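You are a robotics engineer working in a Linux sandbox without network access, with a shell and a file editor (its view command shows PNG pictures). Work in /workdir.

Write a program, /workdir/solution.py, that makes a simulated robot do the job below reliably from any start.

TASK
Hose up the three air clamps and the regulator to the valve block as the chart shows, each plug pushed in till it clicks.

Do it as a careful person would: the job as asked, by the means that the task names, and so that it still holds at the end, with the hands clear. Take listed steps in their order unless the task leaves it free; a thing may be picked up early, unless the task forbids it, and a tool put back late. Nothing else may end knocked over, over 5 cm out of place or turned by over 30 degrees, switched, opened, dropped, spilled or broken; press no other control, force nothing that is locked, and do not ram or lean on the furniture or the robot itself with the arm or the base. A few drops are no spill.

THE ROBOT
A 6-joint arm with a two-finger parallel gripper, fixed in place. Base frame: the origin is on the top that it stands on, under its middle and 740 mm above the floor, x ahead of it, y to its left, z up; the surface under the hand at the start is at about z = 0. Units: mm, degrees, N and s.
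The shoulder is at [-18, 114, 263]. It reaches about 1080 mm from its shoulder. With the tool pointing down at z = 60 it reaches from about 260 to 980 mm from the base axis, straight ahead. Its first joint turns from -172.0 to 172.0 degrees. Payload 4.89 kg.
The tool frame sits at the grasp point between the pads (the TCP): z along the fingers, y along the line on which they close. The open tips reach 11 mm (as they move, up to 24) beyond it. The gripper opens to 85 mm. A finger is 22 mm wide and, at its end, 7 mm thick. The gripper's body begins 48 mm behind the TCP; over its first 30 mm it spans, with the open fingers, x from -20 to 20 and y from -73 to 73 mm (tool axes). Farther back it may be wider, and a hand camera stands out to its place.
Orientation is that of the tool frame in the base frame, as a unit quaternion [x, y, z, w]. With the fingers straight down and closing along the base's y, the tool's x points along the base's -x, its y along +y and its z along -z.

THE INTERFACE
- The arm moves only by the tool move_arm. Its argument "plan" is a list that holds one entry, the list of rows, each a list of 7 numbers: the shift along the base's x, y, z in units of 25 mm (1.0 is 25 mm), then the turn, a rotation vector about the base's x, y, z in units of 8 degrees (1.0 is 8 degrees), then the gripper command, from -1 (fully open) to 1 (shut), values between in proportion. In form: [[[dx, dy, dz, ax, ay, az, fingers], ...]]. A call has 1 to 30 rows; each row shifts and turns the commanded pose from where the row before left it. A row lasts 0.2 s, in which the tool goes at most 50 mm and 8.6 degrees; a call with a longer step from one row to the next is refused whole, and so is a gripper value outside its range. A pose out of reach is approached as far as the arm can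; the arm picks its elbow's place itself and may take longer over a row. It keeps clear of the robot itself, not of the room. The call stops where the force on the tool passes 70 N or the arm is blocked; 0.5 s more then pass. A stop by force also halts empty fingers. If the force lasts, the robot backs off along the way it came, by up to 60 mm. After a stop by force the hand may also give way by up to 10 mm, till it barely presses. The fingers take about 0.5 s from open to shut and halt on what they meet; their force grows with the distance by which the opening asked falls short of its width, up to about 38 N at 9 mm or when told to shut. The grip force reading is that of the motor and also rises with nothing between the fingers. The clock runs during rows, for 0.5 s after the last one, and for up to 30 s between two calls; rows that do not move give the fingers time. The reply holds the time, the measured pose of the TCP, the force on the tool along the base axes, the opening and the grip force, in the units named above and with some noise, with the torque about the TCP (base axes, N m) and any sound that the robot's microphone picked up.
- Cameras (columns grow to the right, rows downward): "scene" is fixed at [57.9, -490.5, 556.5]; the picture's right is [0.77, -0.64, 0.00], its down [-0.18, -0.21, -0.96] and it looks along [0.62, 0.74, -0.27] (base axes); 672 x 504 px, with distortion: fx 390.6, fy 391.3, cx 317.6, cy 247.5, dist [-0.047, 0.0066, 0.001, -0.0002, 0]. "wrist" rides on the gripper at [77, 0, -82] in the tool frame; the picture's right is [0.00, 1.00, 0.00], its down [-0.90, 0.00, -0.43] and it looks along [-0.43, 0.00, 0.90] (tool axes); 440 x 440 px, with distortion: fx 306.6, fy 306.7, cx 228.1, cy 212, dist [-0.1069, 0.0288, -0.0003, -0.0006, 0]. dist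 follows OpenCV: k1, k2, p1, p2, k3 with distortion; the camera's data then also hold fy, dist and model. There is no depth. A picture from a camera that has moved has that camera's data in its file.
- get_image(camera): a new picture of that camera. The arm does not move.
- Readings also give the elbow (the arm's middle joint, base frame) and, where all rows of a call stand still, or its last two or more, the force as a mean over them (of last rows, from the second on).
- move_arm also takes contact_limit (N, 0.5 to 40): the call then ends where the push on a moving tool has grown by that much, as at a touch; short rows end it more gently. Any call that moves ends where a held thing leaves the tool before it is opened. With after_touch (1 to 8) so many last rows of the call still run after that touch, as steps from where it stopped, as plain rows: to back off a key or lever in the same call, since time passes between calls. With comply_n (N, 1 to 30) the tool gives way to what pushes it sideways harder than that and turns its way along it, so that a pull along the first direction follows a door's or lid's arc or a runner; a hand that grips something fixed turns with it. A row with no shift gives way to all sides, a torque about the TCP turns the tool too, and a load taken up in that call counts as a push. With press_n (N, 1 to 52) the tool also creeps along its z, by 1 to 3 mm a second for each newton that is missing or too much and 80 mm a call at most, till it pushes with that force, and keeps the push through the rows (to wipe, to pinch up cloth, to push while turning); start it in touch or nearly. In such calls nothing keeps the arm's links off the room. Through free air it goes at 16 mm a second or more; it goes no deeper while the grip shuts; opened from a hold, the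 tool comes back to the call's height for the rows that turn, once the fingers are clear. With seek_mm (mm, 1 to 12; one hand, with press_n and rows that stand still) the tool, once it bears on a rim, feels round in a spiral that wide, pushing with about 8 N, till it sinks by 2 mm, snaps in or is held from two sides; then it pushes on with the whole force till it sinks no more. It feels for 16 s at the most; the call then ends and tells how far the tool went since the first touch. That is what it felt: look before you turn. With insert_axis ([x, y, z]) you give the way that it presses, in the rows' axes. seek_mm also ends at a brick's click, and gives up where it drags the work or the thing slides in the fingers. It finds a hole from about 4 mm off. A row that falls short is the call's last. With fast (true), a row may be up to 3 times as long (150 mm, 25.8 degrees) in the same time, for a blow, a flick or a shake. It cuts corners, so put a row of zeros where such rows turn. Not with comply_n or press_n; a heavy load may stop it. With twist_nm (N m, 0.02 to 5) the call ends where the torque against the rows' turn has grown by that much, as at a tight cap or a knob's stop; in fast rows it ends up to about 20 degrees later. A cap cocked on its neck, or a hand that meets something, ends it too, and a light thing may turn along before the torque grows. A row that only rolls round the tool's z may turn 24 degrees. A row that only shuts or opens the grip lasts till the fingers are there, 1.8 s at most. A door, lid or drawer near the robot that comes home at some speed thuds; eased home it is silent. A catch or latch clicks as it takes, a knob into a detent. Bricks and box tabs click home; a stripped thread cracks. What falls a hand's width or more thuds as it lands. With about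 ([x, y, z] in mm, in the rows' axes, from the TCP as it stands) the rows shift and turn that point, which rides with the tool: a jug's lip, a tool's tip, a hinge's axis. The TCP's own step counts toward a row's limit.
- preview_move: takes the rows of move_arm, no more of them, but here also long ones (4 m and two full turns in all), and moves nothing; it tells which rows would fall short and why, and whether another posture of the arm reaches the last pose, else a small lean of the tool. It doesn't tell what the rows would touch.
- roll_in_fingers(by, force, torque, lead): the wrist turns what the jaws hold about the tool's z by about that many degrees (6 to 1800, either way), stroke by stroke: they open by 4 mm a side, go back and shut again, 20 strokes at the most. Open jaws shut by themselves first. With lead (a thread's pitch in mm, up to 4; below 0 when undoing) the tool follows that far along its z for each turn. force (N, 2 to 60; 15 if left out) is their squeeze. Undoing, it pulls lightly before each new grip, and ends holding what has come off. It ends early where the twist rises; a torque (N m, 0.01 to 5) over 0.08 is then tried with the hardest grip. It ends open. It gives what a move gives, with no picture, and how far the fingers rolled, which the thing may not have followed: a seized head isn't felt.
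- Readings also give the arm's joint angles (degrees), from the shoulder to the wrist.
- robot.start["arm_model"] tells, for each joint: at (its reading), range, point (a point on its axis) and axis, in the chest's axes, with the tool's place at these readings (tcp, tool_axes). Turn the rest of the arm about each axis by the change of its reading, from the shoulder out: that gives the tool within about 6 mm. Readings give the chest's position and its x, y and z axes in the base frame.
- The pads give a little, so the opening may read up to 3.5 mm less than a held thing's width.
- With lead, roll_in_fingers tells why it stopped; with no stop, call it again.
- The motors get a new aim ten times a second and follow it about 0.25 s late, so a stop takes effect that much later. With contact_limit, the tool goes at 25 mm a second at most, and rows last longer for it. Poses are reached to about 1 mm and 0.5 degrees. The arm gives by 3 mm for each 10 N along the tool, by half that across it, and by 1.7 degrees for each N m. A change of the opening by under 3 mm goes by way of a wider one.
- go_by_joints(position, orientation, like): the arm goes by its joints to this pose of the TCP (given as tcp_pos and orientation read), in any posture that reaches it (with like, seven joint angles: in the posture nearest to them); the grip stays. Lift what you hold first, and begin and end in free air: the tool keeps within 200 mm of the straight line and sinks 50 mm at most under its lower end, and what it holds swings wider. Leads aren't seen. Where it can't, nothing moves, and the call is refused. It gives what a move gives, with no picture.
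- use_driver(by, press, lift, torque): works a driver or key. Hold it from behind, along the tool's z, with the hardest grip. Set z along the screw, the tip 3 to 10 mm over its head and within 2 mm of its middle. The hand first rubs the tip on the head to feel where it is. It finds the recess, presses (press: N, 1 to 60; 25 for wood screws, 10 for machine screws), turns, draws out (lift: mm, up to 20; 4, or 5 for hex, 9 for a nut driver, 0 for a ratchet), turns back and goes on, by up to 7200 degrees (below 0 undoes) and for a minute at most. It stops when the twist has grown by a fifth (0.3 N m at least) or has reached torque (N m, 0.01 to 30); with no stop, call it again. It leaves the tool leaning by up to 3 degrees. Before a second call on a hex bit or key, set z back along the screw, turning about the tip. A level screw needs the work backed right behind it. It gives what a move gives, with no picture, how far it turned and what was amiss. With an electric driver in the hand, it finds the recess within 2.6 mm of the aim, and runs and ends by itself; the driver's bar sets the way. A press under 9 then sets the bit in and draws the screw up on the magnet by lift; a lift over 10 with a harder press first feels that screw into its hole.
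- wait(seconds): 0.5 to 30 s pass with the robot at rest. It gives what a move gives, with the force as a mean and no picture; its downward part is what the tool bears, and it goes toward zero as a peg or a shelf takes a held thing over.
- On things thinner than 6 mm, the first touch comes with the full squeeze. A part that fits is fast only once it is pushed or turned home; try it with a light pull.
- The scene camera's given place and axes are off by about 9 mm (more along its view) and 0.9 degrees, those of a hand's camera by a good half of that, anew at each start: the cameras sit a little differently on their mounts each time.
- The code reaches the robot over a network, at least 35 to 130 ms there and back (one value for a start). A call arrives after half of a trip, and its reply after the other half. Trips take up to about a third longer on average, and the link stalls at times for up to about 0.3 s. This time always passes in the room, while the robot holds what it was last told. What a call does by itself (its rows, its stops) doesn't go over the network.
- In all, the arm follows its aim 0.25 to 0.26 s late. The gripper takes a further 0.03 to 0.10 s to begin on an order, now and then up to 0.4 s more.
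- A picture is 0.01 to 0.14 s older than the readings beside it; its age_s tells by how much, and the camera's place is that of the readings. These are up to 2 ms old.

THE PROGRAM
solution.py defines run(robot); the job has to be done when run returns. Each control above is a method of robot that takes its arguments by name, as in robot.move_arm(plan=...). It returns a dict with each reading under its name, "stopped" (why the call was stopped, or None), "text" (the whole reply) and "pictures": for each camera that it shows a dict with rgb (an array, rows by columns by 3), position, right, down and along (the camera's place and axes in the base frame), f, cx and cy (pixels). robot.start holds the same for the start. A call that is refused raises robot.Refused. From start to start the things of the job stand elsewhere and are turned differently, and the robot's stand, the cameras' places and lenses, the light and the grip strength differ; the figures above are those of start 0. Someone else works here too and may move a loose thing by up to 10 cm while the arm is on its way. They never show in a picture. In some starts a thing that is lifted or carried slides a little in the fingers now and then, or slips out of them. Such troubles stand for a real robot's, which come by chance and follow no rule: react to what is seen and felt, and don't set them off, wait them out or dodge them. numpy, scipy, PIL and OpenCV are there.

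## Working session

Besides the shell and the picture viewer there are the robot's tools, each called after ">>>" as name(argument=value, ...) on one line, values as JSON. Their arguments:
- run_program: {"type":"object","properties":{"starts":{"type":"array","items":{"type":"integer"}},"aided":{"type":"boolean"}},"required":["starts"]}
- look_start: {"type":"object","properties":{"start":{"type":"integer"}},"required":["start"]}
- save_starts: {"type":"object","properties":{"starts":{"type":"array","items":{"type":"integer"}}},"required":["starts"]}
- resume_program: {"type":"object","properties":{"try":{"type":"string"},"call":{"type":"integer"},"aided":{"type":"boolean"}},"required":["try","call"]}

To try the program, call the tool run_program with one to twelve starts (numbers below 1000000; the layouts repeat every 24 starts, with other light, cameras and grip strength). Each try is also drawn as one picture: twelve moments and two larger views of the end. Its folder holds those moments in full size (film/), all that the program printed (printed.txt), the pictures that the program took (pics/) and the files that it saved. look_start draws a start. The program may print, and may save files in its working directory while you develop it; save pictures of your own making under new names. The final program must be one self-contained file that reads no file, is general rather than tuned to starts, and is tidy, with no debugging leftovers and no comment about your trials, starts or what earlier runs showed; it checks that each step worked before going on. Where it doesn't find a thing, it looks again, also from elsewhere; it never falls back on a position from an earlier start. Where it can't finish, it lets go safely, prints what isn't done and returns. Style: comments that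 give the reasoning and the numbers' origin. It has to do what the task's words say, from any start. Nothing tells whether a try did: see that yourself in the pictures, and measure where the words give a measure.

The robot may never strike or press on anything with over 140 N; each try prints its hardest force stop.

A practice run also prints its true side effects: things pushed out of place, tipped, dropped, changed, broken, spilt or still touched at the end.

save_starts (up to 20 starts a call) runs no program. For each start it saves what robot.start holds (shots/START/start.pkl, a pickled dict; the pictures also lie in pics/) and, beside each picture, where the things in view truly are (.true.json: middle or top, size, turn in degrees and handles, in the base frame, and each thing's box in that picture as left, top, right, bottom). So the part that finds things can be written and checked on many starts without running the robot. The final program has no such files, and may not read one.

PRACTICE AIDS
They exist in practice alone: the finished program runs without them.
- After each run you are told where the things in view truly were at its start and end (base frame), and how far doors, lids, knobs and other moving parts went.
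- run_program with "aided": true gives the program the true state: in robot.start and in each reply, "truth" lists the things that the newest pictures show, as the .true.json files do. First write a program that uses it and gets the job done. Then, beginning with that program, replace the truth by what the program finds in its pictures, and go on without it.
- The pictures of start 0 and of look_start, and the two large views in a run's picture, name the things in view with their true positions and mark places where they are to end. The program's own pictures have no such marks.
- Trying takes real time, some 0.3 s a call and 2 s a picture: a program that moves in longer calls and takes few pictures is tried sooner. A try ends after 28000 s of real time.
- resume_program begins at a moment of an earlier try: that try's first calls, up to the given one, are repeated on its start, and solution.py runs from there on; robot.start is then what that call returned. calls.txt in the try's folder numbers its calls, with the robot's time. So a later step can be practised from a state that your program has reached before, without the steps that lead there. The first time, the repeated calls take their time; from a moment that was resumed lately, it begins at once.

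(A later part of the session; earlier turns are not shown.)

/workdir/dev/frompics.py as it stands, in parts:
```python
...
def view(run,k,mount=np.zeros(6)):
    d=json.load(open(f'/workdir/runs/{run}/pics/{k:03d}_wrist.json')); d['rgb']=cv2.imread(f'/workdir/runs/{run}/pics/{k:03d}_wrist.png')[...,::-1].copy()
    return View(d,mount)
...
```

```bash
cd /workdir; cat dev/p_survey.py; sed -n 1,3p runs/041_start563/calls.txt | cut -c1-300
```

```text
from p_grasp import *  #DEV

BENCH_EDGE = -330.0  # in front of the ports


@dataclass
class Hose:
    plugs: list  # those in sight, the left one of the plain U first
    axis: float  # the heading from its bend to its plugs
    course: np.ndarray = None
    upper: Plug = None  # where its legs cross, the plug of the one on top

    def place(self):
        return np.mean([plug.place for plug in self.plugs], 0)

    def bend(self):
        return self.course[len(self.course) // 2]

    def __repr__(self):  #DEV
        return f"{self.plugs}{'' if not self.upper else 'X' + str(self.plugs.index(self.upper))}"  #DEV


class Survey:
    """The bench from high up: the loose plugs, how their tubes run and what is in the ports."""

    def __init__(self, rail, views):
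        self.rail, self.views = rail, views
        self.single = Bench(rail, views[:1])
        # A plug that has come to rest on other hoses is only sharp at its own height.
        self.levels = [Bench(rail, views, height) for height in (AXIS_HEIGHT, 19, 31, PORT_HEIGHT)]
        self.found, self.traced, self.unseen = {}, {}, {}
        self.tethers = []  # the ports that hold a hose whose other end is still loose

    def plugs(self, colour):
        """The loose plugs of this colour."""
        if colour not in self.found:
            taken = [self.single.in_line((u, -HEX_HALF_LENGTH - gap), PORT_HEIGHT, 0) for port, u in enumerate(PORT_U)
                     if PORT_COLOUR[port] == colour and (gap := self.gap(port)) is not None]
            self.found[colour] = []
            # Higher up, bundles of hanging hose can pass for a plug, so more is asked there.
            plugs = [plug for level in self.levels for plug in level.plugs(colour)
                     if plug.height == AXIS_HEIGHT or plug.score > 0.72 + plug.height / 650]
            for plug in sorted(plugs, key=lambda plug: plug.height / 200 - plug.score):
                spot = self.single.in_line(plug.place, plug.height, 0)
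                if all(np.linalg.norm(spot - other) > 15 for other in taken):
                    taken.append(spot)
                    self.found[colour].append(plug)
        return self.found[colour]

    def shows(self, port):
        return all(view.sees(self.rail.at(PORT_U[port], [-12, -45], PORT_HEIGHT), 6).all() for view in self.views)

    def gap(self, port):
        """How far the body of the plug in this port stands off the face (mm), or None if it is empty."""
        level, u = self.levels[-1], PORT_U[port]
        backs = np.arange(16, 50, 0.5)
        filled = level.read(level.tint[PORT_COLOUR[port]], spread_out((u, 0), 0, patch(-backs, (-6, -3, 3, 6)))).reshape(-1, 4).mean(1)
        if filled[:12].mean() < 0.7:
            return None
        # The body's far end is seen 2 mm early, as the blur eats into it.
        return backs[np.argmax(filled < 0.4)] - 2 * HEX_HALF_LENGTH + 2

    def tube_costs(self, colour):
        """For each two ends (the loose plugs, then the tethers) the cost and course of a tube between them."""
        if colour not in self.traced:
            plugs = self.plugs(colour)
            ends = [(plug.at(TUBE_START), plug.height, plug.angle + 180) for plug in plugs]
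            ends += [((PORT_U[port], -37), PORT_HEIGHT, 180) for port in self.tethers if PORT_COLOUR[port] == colour]
            starts = [self.single.in_line(place, height, AXIS_HEIGHT) for place, height, _ in ends]
            ways = [self.single.follow(colour, start, end[2]) for start, end in zip(starts, ends)]
            costs, courses = np.zeros((len(ends), len(ends))), {}
            for i, j in combinations(range(len(ends)), 2):
                # A loose hose springs back to its U, so its ends are seldom far apart.
                cost, courses[i, j] = join(ways[i], ways[j])
                costs[i, j] = costs[j, i] = cost + np.linalg.norm(starts[i] - starts[j]) / (40 if j >= len(plugs) else 25)
                courses[j, i] = courses[i, j][::-1]
            courses.update({(i, i): way_to(way, len(way) - 1, 0) for i, way in enumerate(ways)})
            self.traced[colour] = costs, courses
        return self.traced[colour]

    def tube_height(self, colour, stretch, highest=32.0):
        """The height at which the other pictures agree best with the first on a stretch of tube."""
        rail, first = self.rail, self.views[0]
        points = (stretch[:, None] + patch((-4, -2, 0, 2, 4), (-4, -2, 0, 2, 4))).reshape(-1, 2)
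        weights, points = self.single.read(self.single.tint[colour], points), rail.at(*points.T, AXIS_HEIGHT)
        heights = np.arange(0, highest)
        lifted = first.at + (points - first.at) * ((rail.local(first.at)[2] - heights) / (rail.local(first.at)[2] - AXIS_HEIGHT))[:, None, None]
        agreement = sum(view.sample(view.tints[colour], lifted) @ weights for view in self.views[1:])
        return heights[ndimage.gaussian_filter1d(agreement, 1.5).argmax()]

    def hose(self, plugs, course):
        """The hose with these plugs, which are given the sides that they have in a plain U."""
        legs = [course[:len(course) // 2], course[:len(course) // 2 - 1:-1]]
        axis = wrap(bearing(plugs[0].place + plugs[1].place - 2 * legs[0][-1]) - 90)
        right = flat(axis - 90)
        if (plugs[1].place - plugs[0].place) @ right < 0:
            plugs, legs = plugs[::-1], legs[::-1]
        # Legs that only meet near the bend belong to a U that stands on edge there, which does no harm.
        gaps = np.linalg.norm(legs[0][:30, None] - legs[1][:30], axis=2)
        if gaps.min() > 6:
            return Hose(plugs, axis, course)
        meet = np.unravel_index(gaps.argmin(), gaps.shape)
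        before, after = ([leg[max(k + lo, 0):max(k + hi, 1)] for leg, k in zip(legs, meet)] for lo, hi in [(-10, -3), (4, 11)])
        if (after[1].mean(0) - after[0].mean(0)) @ right > 0:  # the traces have swapped legs at the crossing
            after.reverse()
        heights = [sum(self.tube_height(plugs[0].colour, stretch) for stretch in leg) for leg in zip(before, after)]
        print('  crossed', plugs, *heights)  #DEV
        return Hose(plugs[::-1], axis, course, plugs[np.argmax(heights)])

    def hoses(self, colour):
        """The hoses of this colour that are loose at both ends."""
        plugs, (costs, courses) = self.plugs(colour), self.tube_costs(colour)
        pairs = cheapest_pairing(costs, list(range(len(costs))))[1]
        return ([self.hose([plugs[i], plugs[j]], courses[i, j]) for i, j in pairs if j < len(plugs)]
                + [Hose([plug], plug.angle) for k, plug in enumerate(plugs) if k not in np.ravel(pairs)])

    def mate(self, port):
        """The loose plug at the other end of the hose that is in this port, and how much dearer the
        next best explanation of the picture is. None if no plug fits."""
        colour = PORT_COLOUR[port]
        plugs, costs = self.plugs(colour), self.tube_costs(colour)[0]
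        own = len(plugs) + [tether for tether in self.tethers if PORT_COLOUR[tether] == colour].index(port)
        others = [k for k in range(len(costs)) if k != own]
        totals = [costs[own, k] + cheapest_pairing(costs, [i for i in others if i != k])[0] for k in range(len(plugs))]
        totals.append(60 + cheapest_pairing(costs, others)[0])
        best, second = np.argsort(totals + [np.inf])[:2]
        print('  mate', *[(p, round(t), round(c)) for p, t, c in zip(plugs, totals, costs[own]) if t < min(totals) + 40], round(totals[-1]))  #DEV
        return (plugs[best], (totals + [np.inf])[second] - totals[best]) if best < len(plugs) else (None, 0)

    def overboard(self, port):
        """If the hose in this port runs over the bench's edge, its free plug as if the tube went straight on."""
        colour, start = PORT_COLOUR[port], self.single.in_line((PORT_U[port], -37), PORT_HEIGHT, AXIS_HEIGHT)
        steps = self.single.follow(colour, start, 180, TUBE_LENGTH)
        over = [costs + 1000 * (places[:, 1] > BENCH_EDGE) for places, _, costs, _ in steps]
        last = np.argmin([costs.min() for costs in over])
        print('  overboard', round(over[last].min()), last)  #DEV
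        # From the bend of a U to the edge it would have to cross bare bench for a cost of about 40.
        if over[last].min() > 30:
            return None
        course = way_to(steps, last, over[last].argmin())[::-1]
        angle = bearing(course[0] - course[12]) - 90
        course = np.vstack([course[0] + np.arange(TUBE_LENGTH - 5 * len(course), 0, -5)[:, None] * flat(angle), course])
        plug = Plug(colour, course[0] - TUBE_START * flat(angle), angle)
        self.unseen[plug] = course
        return plug

    def course(self, plug):
        """Places, 5 mm apart, along the tube behind a plug, at least as far as its bend."""
        if plug in self.unseen:
            return self.unseen[plug]
        own, (costs, courses) = self.plugs(plug.colour).index(plug), self.tube_costs(plug.colour)
        pair = next((pair for pair in cheapest_pairing(costs, list(range(len(costs))))[1] if own in pair), (own, own))
        return courses[own, sum(pair) - own]

    def others(self, hose):
        """A map of where a tube would touch or cross any hose on the bench but this one."""
        bench, rest = self.levels[0], self.levels[0].any.copy()
        for plug in hose.plugs:
            cv2.polylines(rest, [np.int32(self.course(plug) - bench.corner)], False, 0, 18)
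            cv2.circle(rest, np.int32(plug.place - bench.corner).tolist(), 24, 0, -1)
        rest = np.max([rest] + [bench.tint[colour] for colour in COLOURS if colour != hose.plugs[0].colour], 0)
        return cv2.dilate(np.float32(cv2.blur(rest, (3, 3)) > 0.6), cv2.getStructuringElement(cv2.MORPH_ELLIPSE, (13, 13)))

    def leg_heights(self, hose):
        """For each plug, how high its leg rises on the way to the bend."""
        return [max(self.tube_height(plug.colour, self.course(plug)[k:k + 10], 60.0) for k in (5, 15, 25)) for plug in hose.plugs]

    def draped(self, plug):
        """Whether the tube climbs from this plug over a hanging hose. On a heap it stays under 20 mm."""
        return self.tube_height(plug.colour, self.course(plug)[4:14], 60.0) > 24

    def pinches(self, plug):
        """Grasps of the tube behind a plug. It may rise from the bench, so each stretch is taken at
        the height at which the pictures agree on it."""
        course, single = self.course(plug), self.single
        levels = [Bench(self.rail, self.views, height) for height in (6, 16, 26)]
        for k in range(4, 40, 2):
            angle = bearing(course[k - 4] - course[k + 1]) - 90
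            trials = spread_out(course[k], angle, patch([0], np.arange(-4, 4.1, 0.5)))
            fills = single.read(single.tint[plug.colour], spread_out(trials, np.full(len(trials), angle), patch(range(-4, 21, 4), (-3, 0, 3)))).mean(1)
            height = self.tube_height(plug.colour, course[k - 4:k + 2], 60.0)
            # Only a stretch that is in plain sight will do, and one below the hoses that are in.
            if fills.max() < 0.65 or height > 34:
                continue
            spot = single.in_line(trials[fills.argmax()], AXIS_HEIGHT, height)
            level = min(levels, key=lambda each: abs(each.height - height))
            for lean in (10, 35):
                fit = fit_fingers(level, level.lying, spot, angle, 0, lean, TUBE_RADIUS + 2.5)
                if fit:
                    cost = height / 8 + (6.5 - fit[2]) / 3
                    grasp = Grasp(self.rail, plug, "tube", cost, fit[0], angle, lean, fit[1], TUBE_START - 5 * k, raised=max(height - 12, 0))
                    yield grasp
                    # The wrist does not turn to every heading, but upright fingers are the same either way round.
                    if lean < 20:
                        yield replace(grasp, cost=cost + 4, place=grasp.place + FINGER_WIDTH * flat(angle), angle=angle + 180, flipped=True)
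1 3.9 s move_arm
2 3.9 s get_image
3 6.3 s move_arm
```

```bash
cd /workdir; cat > dev/picm.py <<'E'
import sys, glob, os, cv2, numpy as np
run, lo, hi = sys.argv[1], int(sys.argv[2]), int(sys.argv[3])
step = int(sys.argv[4]) if len(sys.argv) > 4 else 1
size = int(sys.argv[5]) if len(sys.argv) > 5 else 220
fs = sorted(glob.glob(f'/workdir/runs/{run}/pics/*_wrist.png'), key=lambda f: int(os.path.basename(f).split('_')[0]))
fs = [f for f in fs if lo <= int(os.path.basename(f).split('_')[0]) <= hi][::step]
ims = []
for f in fs:
    im = cv2.resize(cv2.imread(f), (size, size), interpolation=cv2.INTER_AREA)
    cv2.putText(im, os.path.basename(f).split('_')[0], (2, 14), 0, 0.5, (0, 255, 0), 1)
    ims.append(im)
cols = max(1, 1540 // size)
while len(ims) % cols: ims.append(np.zeros_like(ims[0]))
cv2.imwrite('/tmp/m.png', np.vstack([np.hstack(ims[i:i + cols]) for i in range(0, len(ims), cols)]))
print(len(fs))
E
ls runs/041_start563/pics | grep wrist.png | sed 's/_wrist.png//' | sort -n | tail -110 | tr '\n' ' '; python3 dev/picm.py 041_start563 780 1100 2
```

```text
923 925 927 929 931 933 935 937 939 941 943 945 947 949 951 953 955 957 959 961 963 965 968 970 972 974 976 978 980 995 997 999 1001 1003 1005 1007 1009 1011 1013 1015 1017 1019 1021 1023 1026 1028 1030 1032 1034 1036 1038 1040 1042 1044 1046 1048 1050 1052 1054 1056 1058 1060 1062 1064 1066 1068 1070 1072 1074 1076 1078 1080 1082 1084 1086 1088 1090 1092 1094 1096 1098 1100 1102 1104 1106 1109 1111 1113 1115 1117 1119 1121 1123 1125 1127 1129 1131 1133 1135 1137 1139 1141 1143 1145 1147 1149 1151 1153 1155 1157 55
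```

View /tmp/m.png

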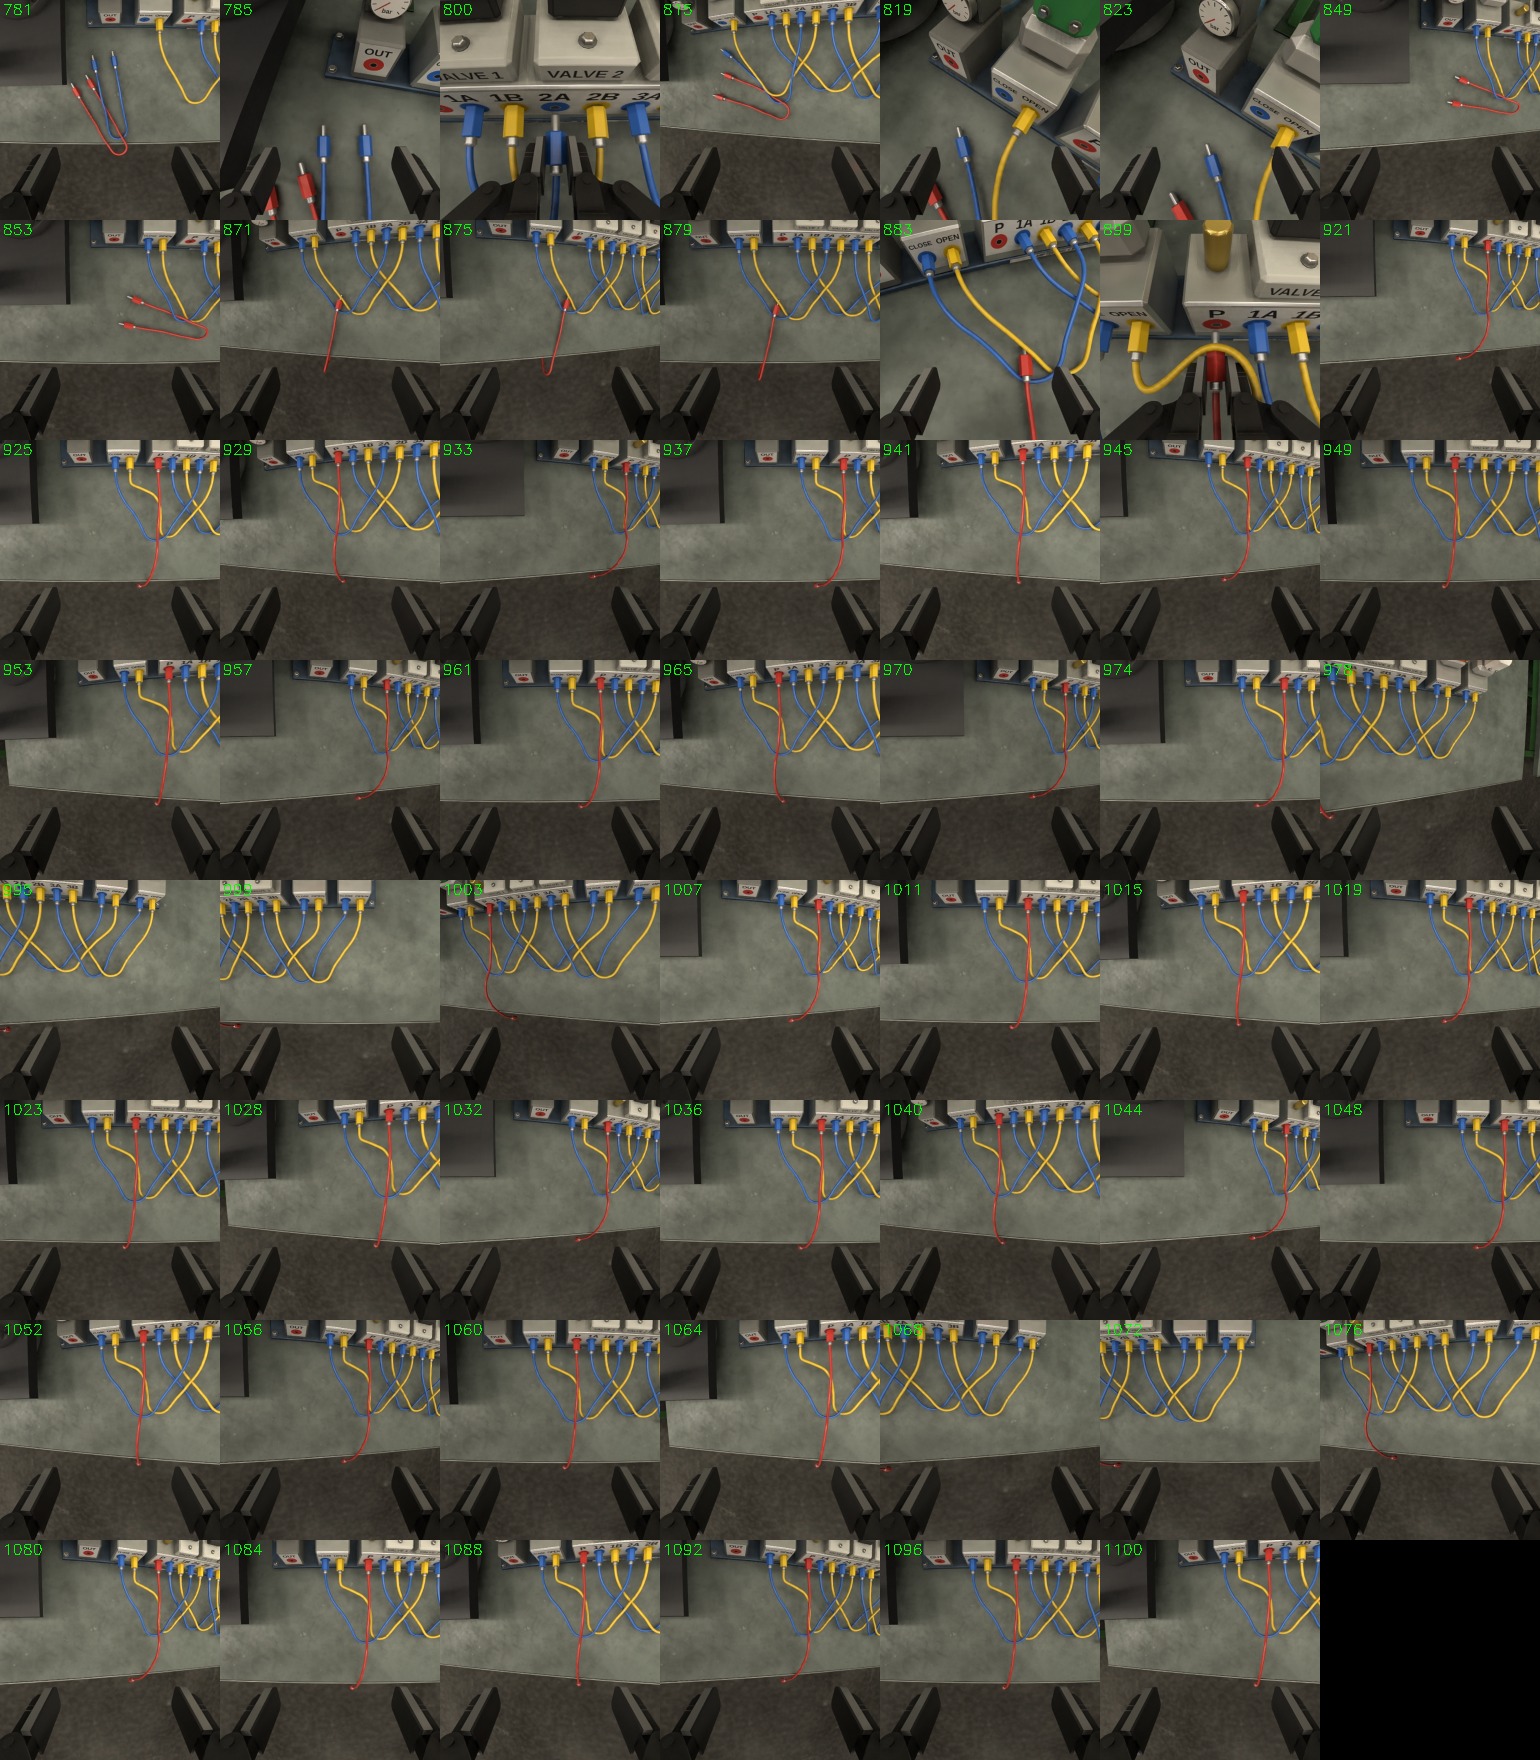

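```bash
cd /workdir; cat dev/p_base.py dev/p_arm.py dev/p_setup.py; cat runs/041_start563/pics/925_wrist.json
```

```text
from dataclasses import dataclass, field, replace
from functools import cached_property, partial
from itertools import combinations, cycle, product

import numpy as np
import cv2
from scipy import ndimage
from scipy.optimize import least_squares
from scipy.spatial import cKDTree
from scipy.spatial.transform import Rotation

UP = np.array([0.0, 0.0, 1.0])
COLOURS = ("red", "blue", "yellow")


class GiveUp(Exception):
    """The job cannot be carried on."""


def heading(degrees):
    return np.array([np.cos(np.radians(degrees)), np.sin(np.radians(degrees)), 0.0])


def wrap(degrees):
    return (degrees + 180.0) % 360.0 - 180.0


def bearing(vector):
    return np.degrees(np.arctan2(vector[1], vector[0]))


def hand(yaw, lean):
    """Tool orientation whose fingers point `lean` degrees from straight down towards `yaw`.

    The fingers close level and across that heading; the camera is on the leading side.
    """
    ahead, s, c = heading(yaw), np.sin(np.radians(lean)), np.cos(np.radians(lean))
    x, z = ahead * c + UP * s, ahead * s - UP * c
    return Rotation.from_matrix(np.c_[x, np.cross(z, x), z])


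class View:
    """A picture with its lens and its place. `mount` corrects the camera's seat on the hand:
    a shift (mm) and a rotation vector (degrees) in the camera's own axes."""

    def __init__(self, picture, mount=(0, 0, 0, 0, 0, 0)):
        self.rgb = np.asarray(picture["rgb"])
        self.K = np.array([[picture["f"], 0, picture["cx"]],
                           [0, picture.get("fy", picture["f"]), picture["cy"]], [0, 0, 1.0]])
        self.dist = np.array(picture.get("dist", np.zeros(5)), float)
        self.told_at = np.array(picture["position"], float)
        self.told_axes = Rotation.from_matrix(np.c_[picture["right"], picture["down"], picture["along"]]).as_matrix()
        self.seat(mount)

    @cached_property
    def tints(self):
        return tints(self.rgb)

    def seat(self, mount):
        self.at = self.told_at + self.told_axes @ np.array(mount[:3], float)
        self.axes = self.told_axes @ Rotation.from_rotvec(np.array(mount[3:], float), degrees=True).as_matrix()

    def project(self, points):
        """Pixels of points; those behind or far beside the lens land outside the picture."""
        c = (np.asarray(points, float) - self.at) @ self.axes
        depth = np.maximum(c[..., 2], 1e-3)
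        x, y = np.clip(c[..., 0] / depth, -2, 2), np.clip(c[..., 1] / depth, -2, 2)
        k1, k2, p1, p2, k3 = self.dist
        r2 = x * x + y * y
        gain = 1 + r2 * (k1 + r2 * (k2 + r2 * k3))
        u = x * gain + 2 * p1 * x * y + p2 * (r2 + 2 * x * x)
        v = y * gain + p1 * (r2 + 2 * y * y) + 2 * p2 * x * y
        pixels = np.stack([u * self.K[0, 0] + self.K[0, 2], v * self.K[1, 1] + self.K[1, 2]], -1)
        return np.where(c[..., 2:] > 1, pixels, -1000.0)

    def straighten(self, pixels):
        """Pixels as points on the plane one unit ahead of an ideal lens."""
        return cv2.undistortPoints(np.asarray(pixels, float).reshape(-1, 1, 2), self.K, self.dist)[:, 0]

    def on_plane(self, pixels, origin, normal=UP):
        flat = self.straighten(pixels)
        rays = np.c_[flat, np.ones(len(flat))] @ self.axes.T
        reach = (np.asarray(origin) - self.at) @ normal / (rays @ normal)
        return self.at + rays * np.where(reach > 0, reach, 1e6)[:, None]

    def sees(self, points, margin=0):
        pixels = self.project(points)
        return np.all((pixels >= margin) & (pixels <= np.array(self.rgb.shape[1::-1]) - 1 - margin), -1)

    def sample(self, image, points):
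        """Values of an image of this view at a 2-D array of points; 0 outside it."""
        return cv2.remap(image, self.project(points).astype(np.float32), None, cv2.INTER_LINEAR)


def tints(rgb):
    """How strongly each pixel shows each hose colour: about 1 on a plug, 0 on anything grey.

    The colour cast is taken out first: most of any picture here is grey. The strength is the
    saturation, which hardly depends on the light (0.6 on all three plastics). Hue limits lie
    halfway to the nearest other paint, the orange clamp and the green frames.
    """
    pixels = rgb[::4, ::4].reshape(-1, 3).astype(np.float32) + 1
    pixels = pixels[(pixels.max(1) < 250) & (pixels.mean(1) >= np.percentile(pixels.mean(1), 30))]
    cast = np.median(pixels / pixels.mean(1, keepdims=True), 0)
    r, g, b = np.moveaxis(rgb.astype(np.float32) / cast, -1, 0)
    bright = np.maximum(np.maximum(r, g), b) + 12
    warm = (g - b) / np.maximum(r - b, 1)
    cool = (g - r) / np.maximum(b - r, 1)
    chromas = {"red": (r - np.maximum(g, b)) * (warm < 0.2) * (warm > -0.4),
               "yellow": (r - b) * (warm > 0.5) * (warm < 1.15),
               "blue": (b - r) * (cool > -0.05) * (cool < 0.65)}
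    result = {}
    for colour, chroma in chromas.items():
        chroma = np.maximum(chroma * (bright > 45), 0).astype(np.float32)
        # Blur widens what is saturated, so an edge is put where the chroma is down to about half.
        share = chroma / (cv2.dilate(chroma, np.ones((5, 5))) + 1)
        result[colour] = (np.clip(chroma / bright / 0.5, 0, 1) * np.clip((share - 0.25) / 0.35, 0, 1)).astype(np.float32)
    return result


def rough_hose_area(views):
    """Middle of the hoses on the bench and the direction in which they are spread, or None.

    Yellow is used since nothing else on the bench has it. Its lines on the chart are told apart
    by their white ground.
    """
    cells = []
    for view in views:
        bright = view.rgb.max(2)
        ground = cv2.medianBlur(view.rgb.min(2), 15)
        rows, cols = np.nonzero((view.tints["yellow"] > 0.55) & (ground < 0.72 * bright))
        if len(rows):
            points = view.on_plane(np.c_[cols, rows], 5 * UP)[:, :2]
            cells += list(np.round(points[np.linalg.norm(points, axis=1) < 1100] / 10))
    if len(cells) < 20:
        return None
    cells = np.unique(cells, axis=0) * 10
    # Keep the densest patch of the size that three hoses lying abreast can have.
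    tree = cKDTree(cells)
    middle = cells[np.argmax(tree.query_ball_point(cells, 250, return_length=True))]
    for _ in range(3):
        patch = cells[tree.query_ball_point(middle, 350)]
        middle = patch.mean(0)
    spread = np.linalg.svd(patch - middle, full_matrices=False)[2][0]
    return np.r_[middle, 0], bearing(spread if spread @ middle > 0 else -spread)
from p_kin import *  #DEV

# The camera's seat in the tool frame and its lean towards the fingers, from the robot's data sheet.
CAMERA_AT = np.array([77.0, 0.0, -82.0])
CAMERA_LEAN = 25.5


def camera_pose(eye, yaw, lean=CAMERA_LEAN):
    """Tool pose that puts the hand camera at `eye`; with the default lean it looks straight down."""
    turn = hand(yaw, lean)
    return np.asarray(eye) - turn.apply(CAMERA_AT), turn


def turned(pose, pivot, rotation_vector):
    """The pose swung about a point (degrees)."""
    turn = Rotation.from_rotvec(rotation_vector, degrees=True)
    return pivot + turn.apply(pose[0] - pivot), turn * pose[1]


class Arm:
    """Moves in absolute poses. Rows are relative to the commanded pose, so that is kept here."""

    def __init__(self, robot):
        self.robot = robot
        self.reply = robot.start
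        self.kinematics = Kinematics(robot.start)
        self.aim = self.pose()
        self.grip = 1 - 2 * min(self.reply["opening"], 85) / 85
        self.mount = np.zeros(6)
        self.sounds = []

    def pose(self):
        return np.array(self.reply["tcp_pos"], float), Rotation.from_quat(self.reply["orientation"])

    def force(self):
        return np.array(self.reply.get("mean force", self.reply["ft_force"]), float)

    def reaches(self, *poses, bent=30):
        """Whether the poses leave the elbow bent by so many degrees and the arm clear of itself.
        A flatter upper arm would come down on the clamps, which end 50 mm below the shoulder."""
        joints = np.array(self.reply["joint angles"], float)[self.kinematics.real]
        for pose in poses:
            joints = self.kinematics.solve(pose, joints)
            if joints is None or joints[1] > 82 or not bent < joints[2] < 150 or joints[4] < 15 or abs(joints[5]) > 165:
                return False
        return True

    def route(self, start, end):
        """Poses from one to the other. If the arm is too short to turn the hand on the way, that is done first or last."""
        (p0, r0), (p1, r1) = start, end
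        turn = (r1 * r0.inv()).as_rotvec()
        if self.reaches(*[(p0 + t * (p1 - p0), Rotation.from_rotvec(t * turn) * r0) for t in (0.2, 0.4, 0.6, 0.8)], bent=12):
            return [end]
        return [(p0, r1) if self.reaches((p0, r1), bent=12) else (p1, r0), end]

    def send(self, rows, **options):
        """Run rows of (shift in mm, turn in degrees). Returns False if they did not all run."""
        for first in range(0, len(rows), 30):
            part = rows[first:first + 30]
            plan = [[*map(float, np.r_[np.divide(d, 25), np.divide(w, 8)]), float(self.grip)] for d, w in part]
            self.reply = self.robot.move_arm(plan=[plan], **options)
            if self.reply.get("heard"):
                self.sounds.append(str(self.reply["heard"]))
            for d, w in part:
                self.aim = self.aim[0] + d, Rotation.from_rotvec(w, degrees=True) * self.aim[1]
            place, turn = self.pose()
            astray = np.linalg.norm(place - self.aim[0]) > 8 or (turn * self.aim[1].inv()).magnitude() > 0.06
            if self.reply["stopped"] or astray or "press_n" in options:
                if "70 N" in str(self.reply["stopped"]) or "blocked" in str(self.reply["stopped"]):  #DEV
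                    import traceback; print("STOP", self.reply["text"].replace("\n", " "), options, self.aim[0].round(1), [(f.name, f.lineno) for f in traceback.extract_stack()[-6:-1]])  #DEV
                self.aim = place, turn
                return False
        return True

    def rows_to(self, poses, step):
        rows, (p0, r0) = [], self.aim
        for p, r in poses:
            d, w = np.asarray(p) - p0, (r * r0.inv()).as_rotvec(degrees=True)
            count = int(np.ceil(max(np.linalg.norm(d) / step, np.linalg.norm(w) / min(8, step / 3), 1)))
            rows += [(d / count, w / count)] * count
            p0, r0 = np.asarray(p), r
        return rows

    def go(self, *poses, step=45, opening=None, rest=0, **options):
        """Straight lines through the poses, `step` mm a row; `rest` still rows let the arm settle."""
        if opening is not None:
            self.grip = 1 - 2 * opening / 85
        return self.send(self.rows_to(poses, step) + [(np.zeros(3), np.zeros(3))] * rest, **options)

    def shift(self, by, **options):
        return self.go((self.aim[0] + by, self.aim[1]), **options)

    def relax(self, way):
        """After a push the aim lies deeper than the tool. Ease off, then take the aim from the tool."""
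        for _ in range(4):
            push = -self.force() @ way
            if push < 2:
                break
            self.shift(-0.2 * push * way, rest=2)
        self.aim = self.pose()

    def fingers(self, opening, rows=3):
        self.go(opening=opening, rest=rows)

    def swing(self, pose):
        """Up, round the first joint and down. A straight line could fold the elbow out backwards."""
        (p0, r0), (p1, r1) = self.aim, pose
        hub = self.kinematics.points[0] * [1, 1, 0] + max(p0[2] + 30, p1[2]) * UP
        radii = [np.linalg.norm((p - hub)[:2]) for p in (p0, p1)]
        start, sweep = bearing(p0 - hub), bearing(p1 - hub) - bearing(p0 - hub)
        turn = (r1 * r0.inv()).as_rotvec()
        arc = [(hub + np.interp(t, [0, 1], radii) * heading(start + t * sweep), Rotation.from_rotvec(t * turn) * r0)
               for t in np.linspace(0, 1, 7)]
        return self.go(*arc, pose, opening=85, rest=1)

    def look(self, camera="wrist"):
        picture = self.robot.get_image(camera=camera)["pictures"][camera]
        return View(picture, self.mount) if camera == "wrist" else View(picture)
from p_rail import *  #DEV


def locate_rail(arm):
    """The rail's rough frame, from above the hoses; failing that, from all round the robot."""
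    views = [View(picture) for picture in arm.robot.start["pictures"].values()]
    for sweep in (None, None, 45, 0, -45, 70):
        area = rough_hose_area(views)
        if sweep is None and area:
            # The hoses' middle comes out too far along the bench, since far pixels cover more of it.
            middle, along = area
            pose = camera_pose(middle - 130 * heading(along) + 480 * UP, along + 90)
        else:
            pose = camera_pose(560 * heading(sweep or 0) + 480 * UP, (sweep or 0) + 130)
        for _ in range(8):
            if arm.reaches(pose):
                arm.swing(pose)
                views.append(arm.look())
                rail = match_rail(views[-1])
                if rail:
                    return rail
                break
            pose = pose[0] * [0.95, 0.95, 1], pose[1]
    raise GiveUp("the ports were not found")


def within_reach(arm, rail, pose, pivot):
    """The pose, leant sideways about the pivot just as far as the arm needs to get there, or None."""
    for roll in (0, -10, -20, -30, -40, 10, 20, 30):
        leant = turned(pose, pivot, roll * rail.n)
        if arm.reaches(leant):
            return leant
    return None


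def calibrate(arm, rail):
    """Fit the rail and the camera's seat from near views at different headings and leans."""
    views = []
    for back in (0, 25):
        for u, n, z, yaw, lean in [(-130, -110, 85, 0, 50), (-20, -120, 85, -35, 55), (90, -170, 150, 0, 30),
                                   (130, -120, 85, 35, 50), (250, -120, 110, -30, 40), (340, -110, 90, -20, 50)]:
            place = rail.at(u, n - back, z + back)
            pose = within_reach(arm, rail, (place, hand(rail.yaw + yaw, lean)), place)
            if pose and arm.go(pose, rest=1):
                views.append(arm.look())
        fit = fit_rail_and_mount(views, rail)
        if fit:
            rail, arm.mount = fit
            arm.cal = views; print('cal', rail.values.round(2), arm.mount.round(2))  #DEV
            return rail
    raise GiveUp("the ports could not be measured")


def look_down(arm, rail, u):
    """Three views of the ports and the bench's whole depth round `u`, the steepest first.

    They lie 140 mm apart, which shifts a hanging hose by more than its width against the bench.
    Looking 8 degrees backwards puts nearly everything above the open fingers in the picture.
    """
    def pose(eye_u, n, height):
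        eye, roll = rail.at(eye_u, n, height), np.degrees(np.arctan2(0.8 * (eye_u - u), height))
        return turned(camera_pose(eye, rail.yaw, CAMERA_LEAN - 8), eye, roll * rail.n)

    steepest = next((eye_u for eye_u in np.linspace(u, PORT_U.mean(), 12) if arm.reaches(pose(eye_u, -165, 440))), u)
    others = [pose(steepest + aside, n, height) for aside, n, height in
              [(-140, -180, 440), (140, -180, 440), (90, -130, 340), (-280, -165, 440), (280, -165, 440)]]
    views = []
    for each in [other for other in others if arm.reaches(other)][:2] + [pose(steepest, -165, 440)]:
        arm.go(each, opening=85, rest=2)
        views.insert(0, arm.look())
    if len(views) < 3 or np.linalg.norm(views[0].at - views[1].at) < 30:
        raise GiveUp("the arm does not get to where it can see the bench")
    return views
{"position": [332.3, -226.6, 441.2], "right": [1.0, -0.0052, 0.0056], "down": [-0.0059, -0.9899, 0.1417], "along": [0.0047, -0.1417, -0.9899], "f": 306.6, "cx": 228.1, "cy": 212.0, "fy": 306.7, "dist": [-0.1069, 0.0288, -0.0003, -0.0006, 0], "model": "radial", "age_s": 0.026}
```

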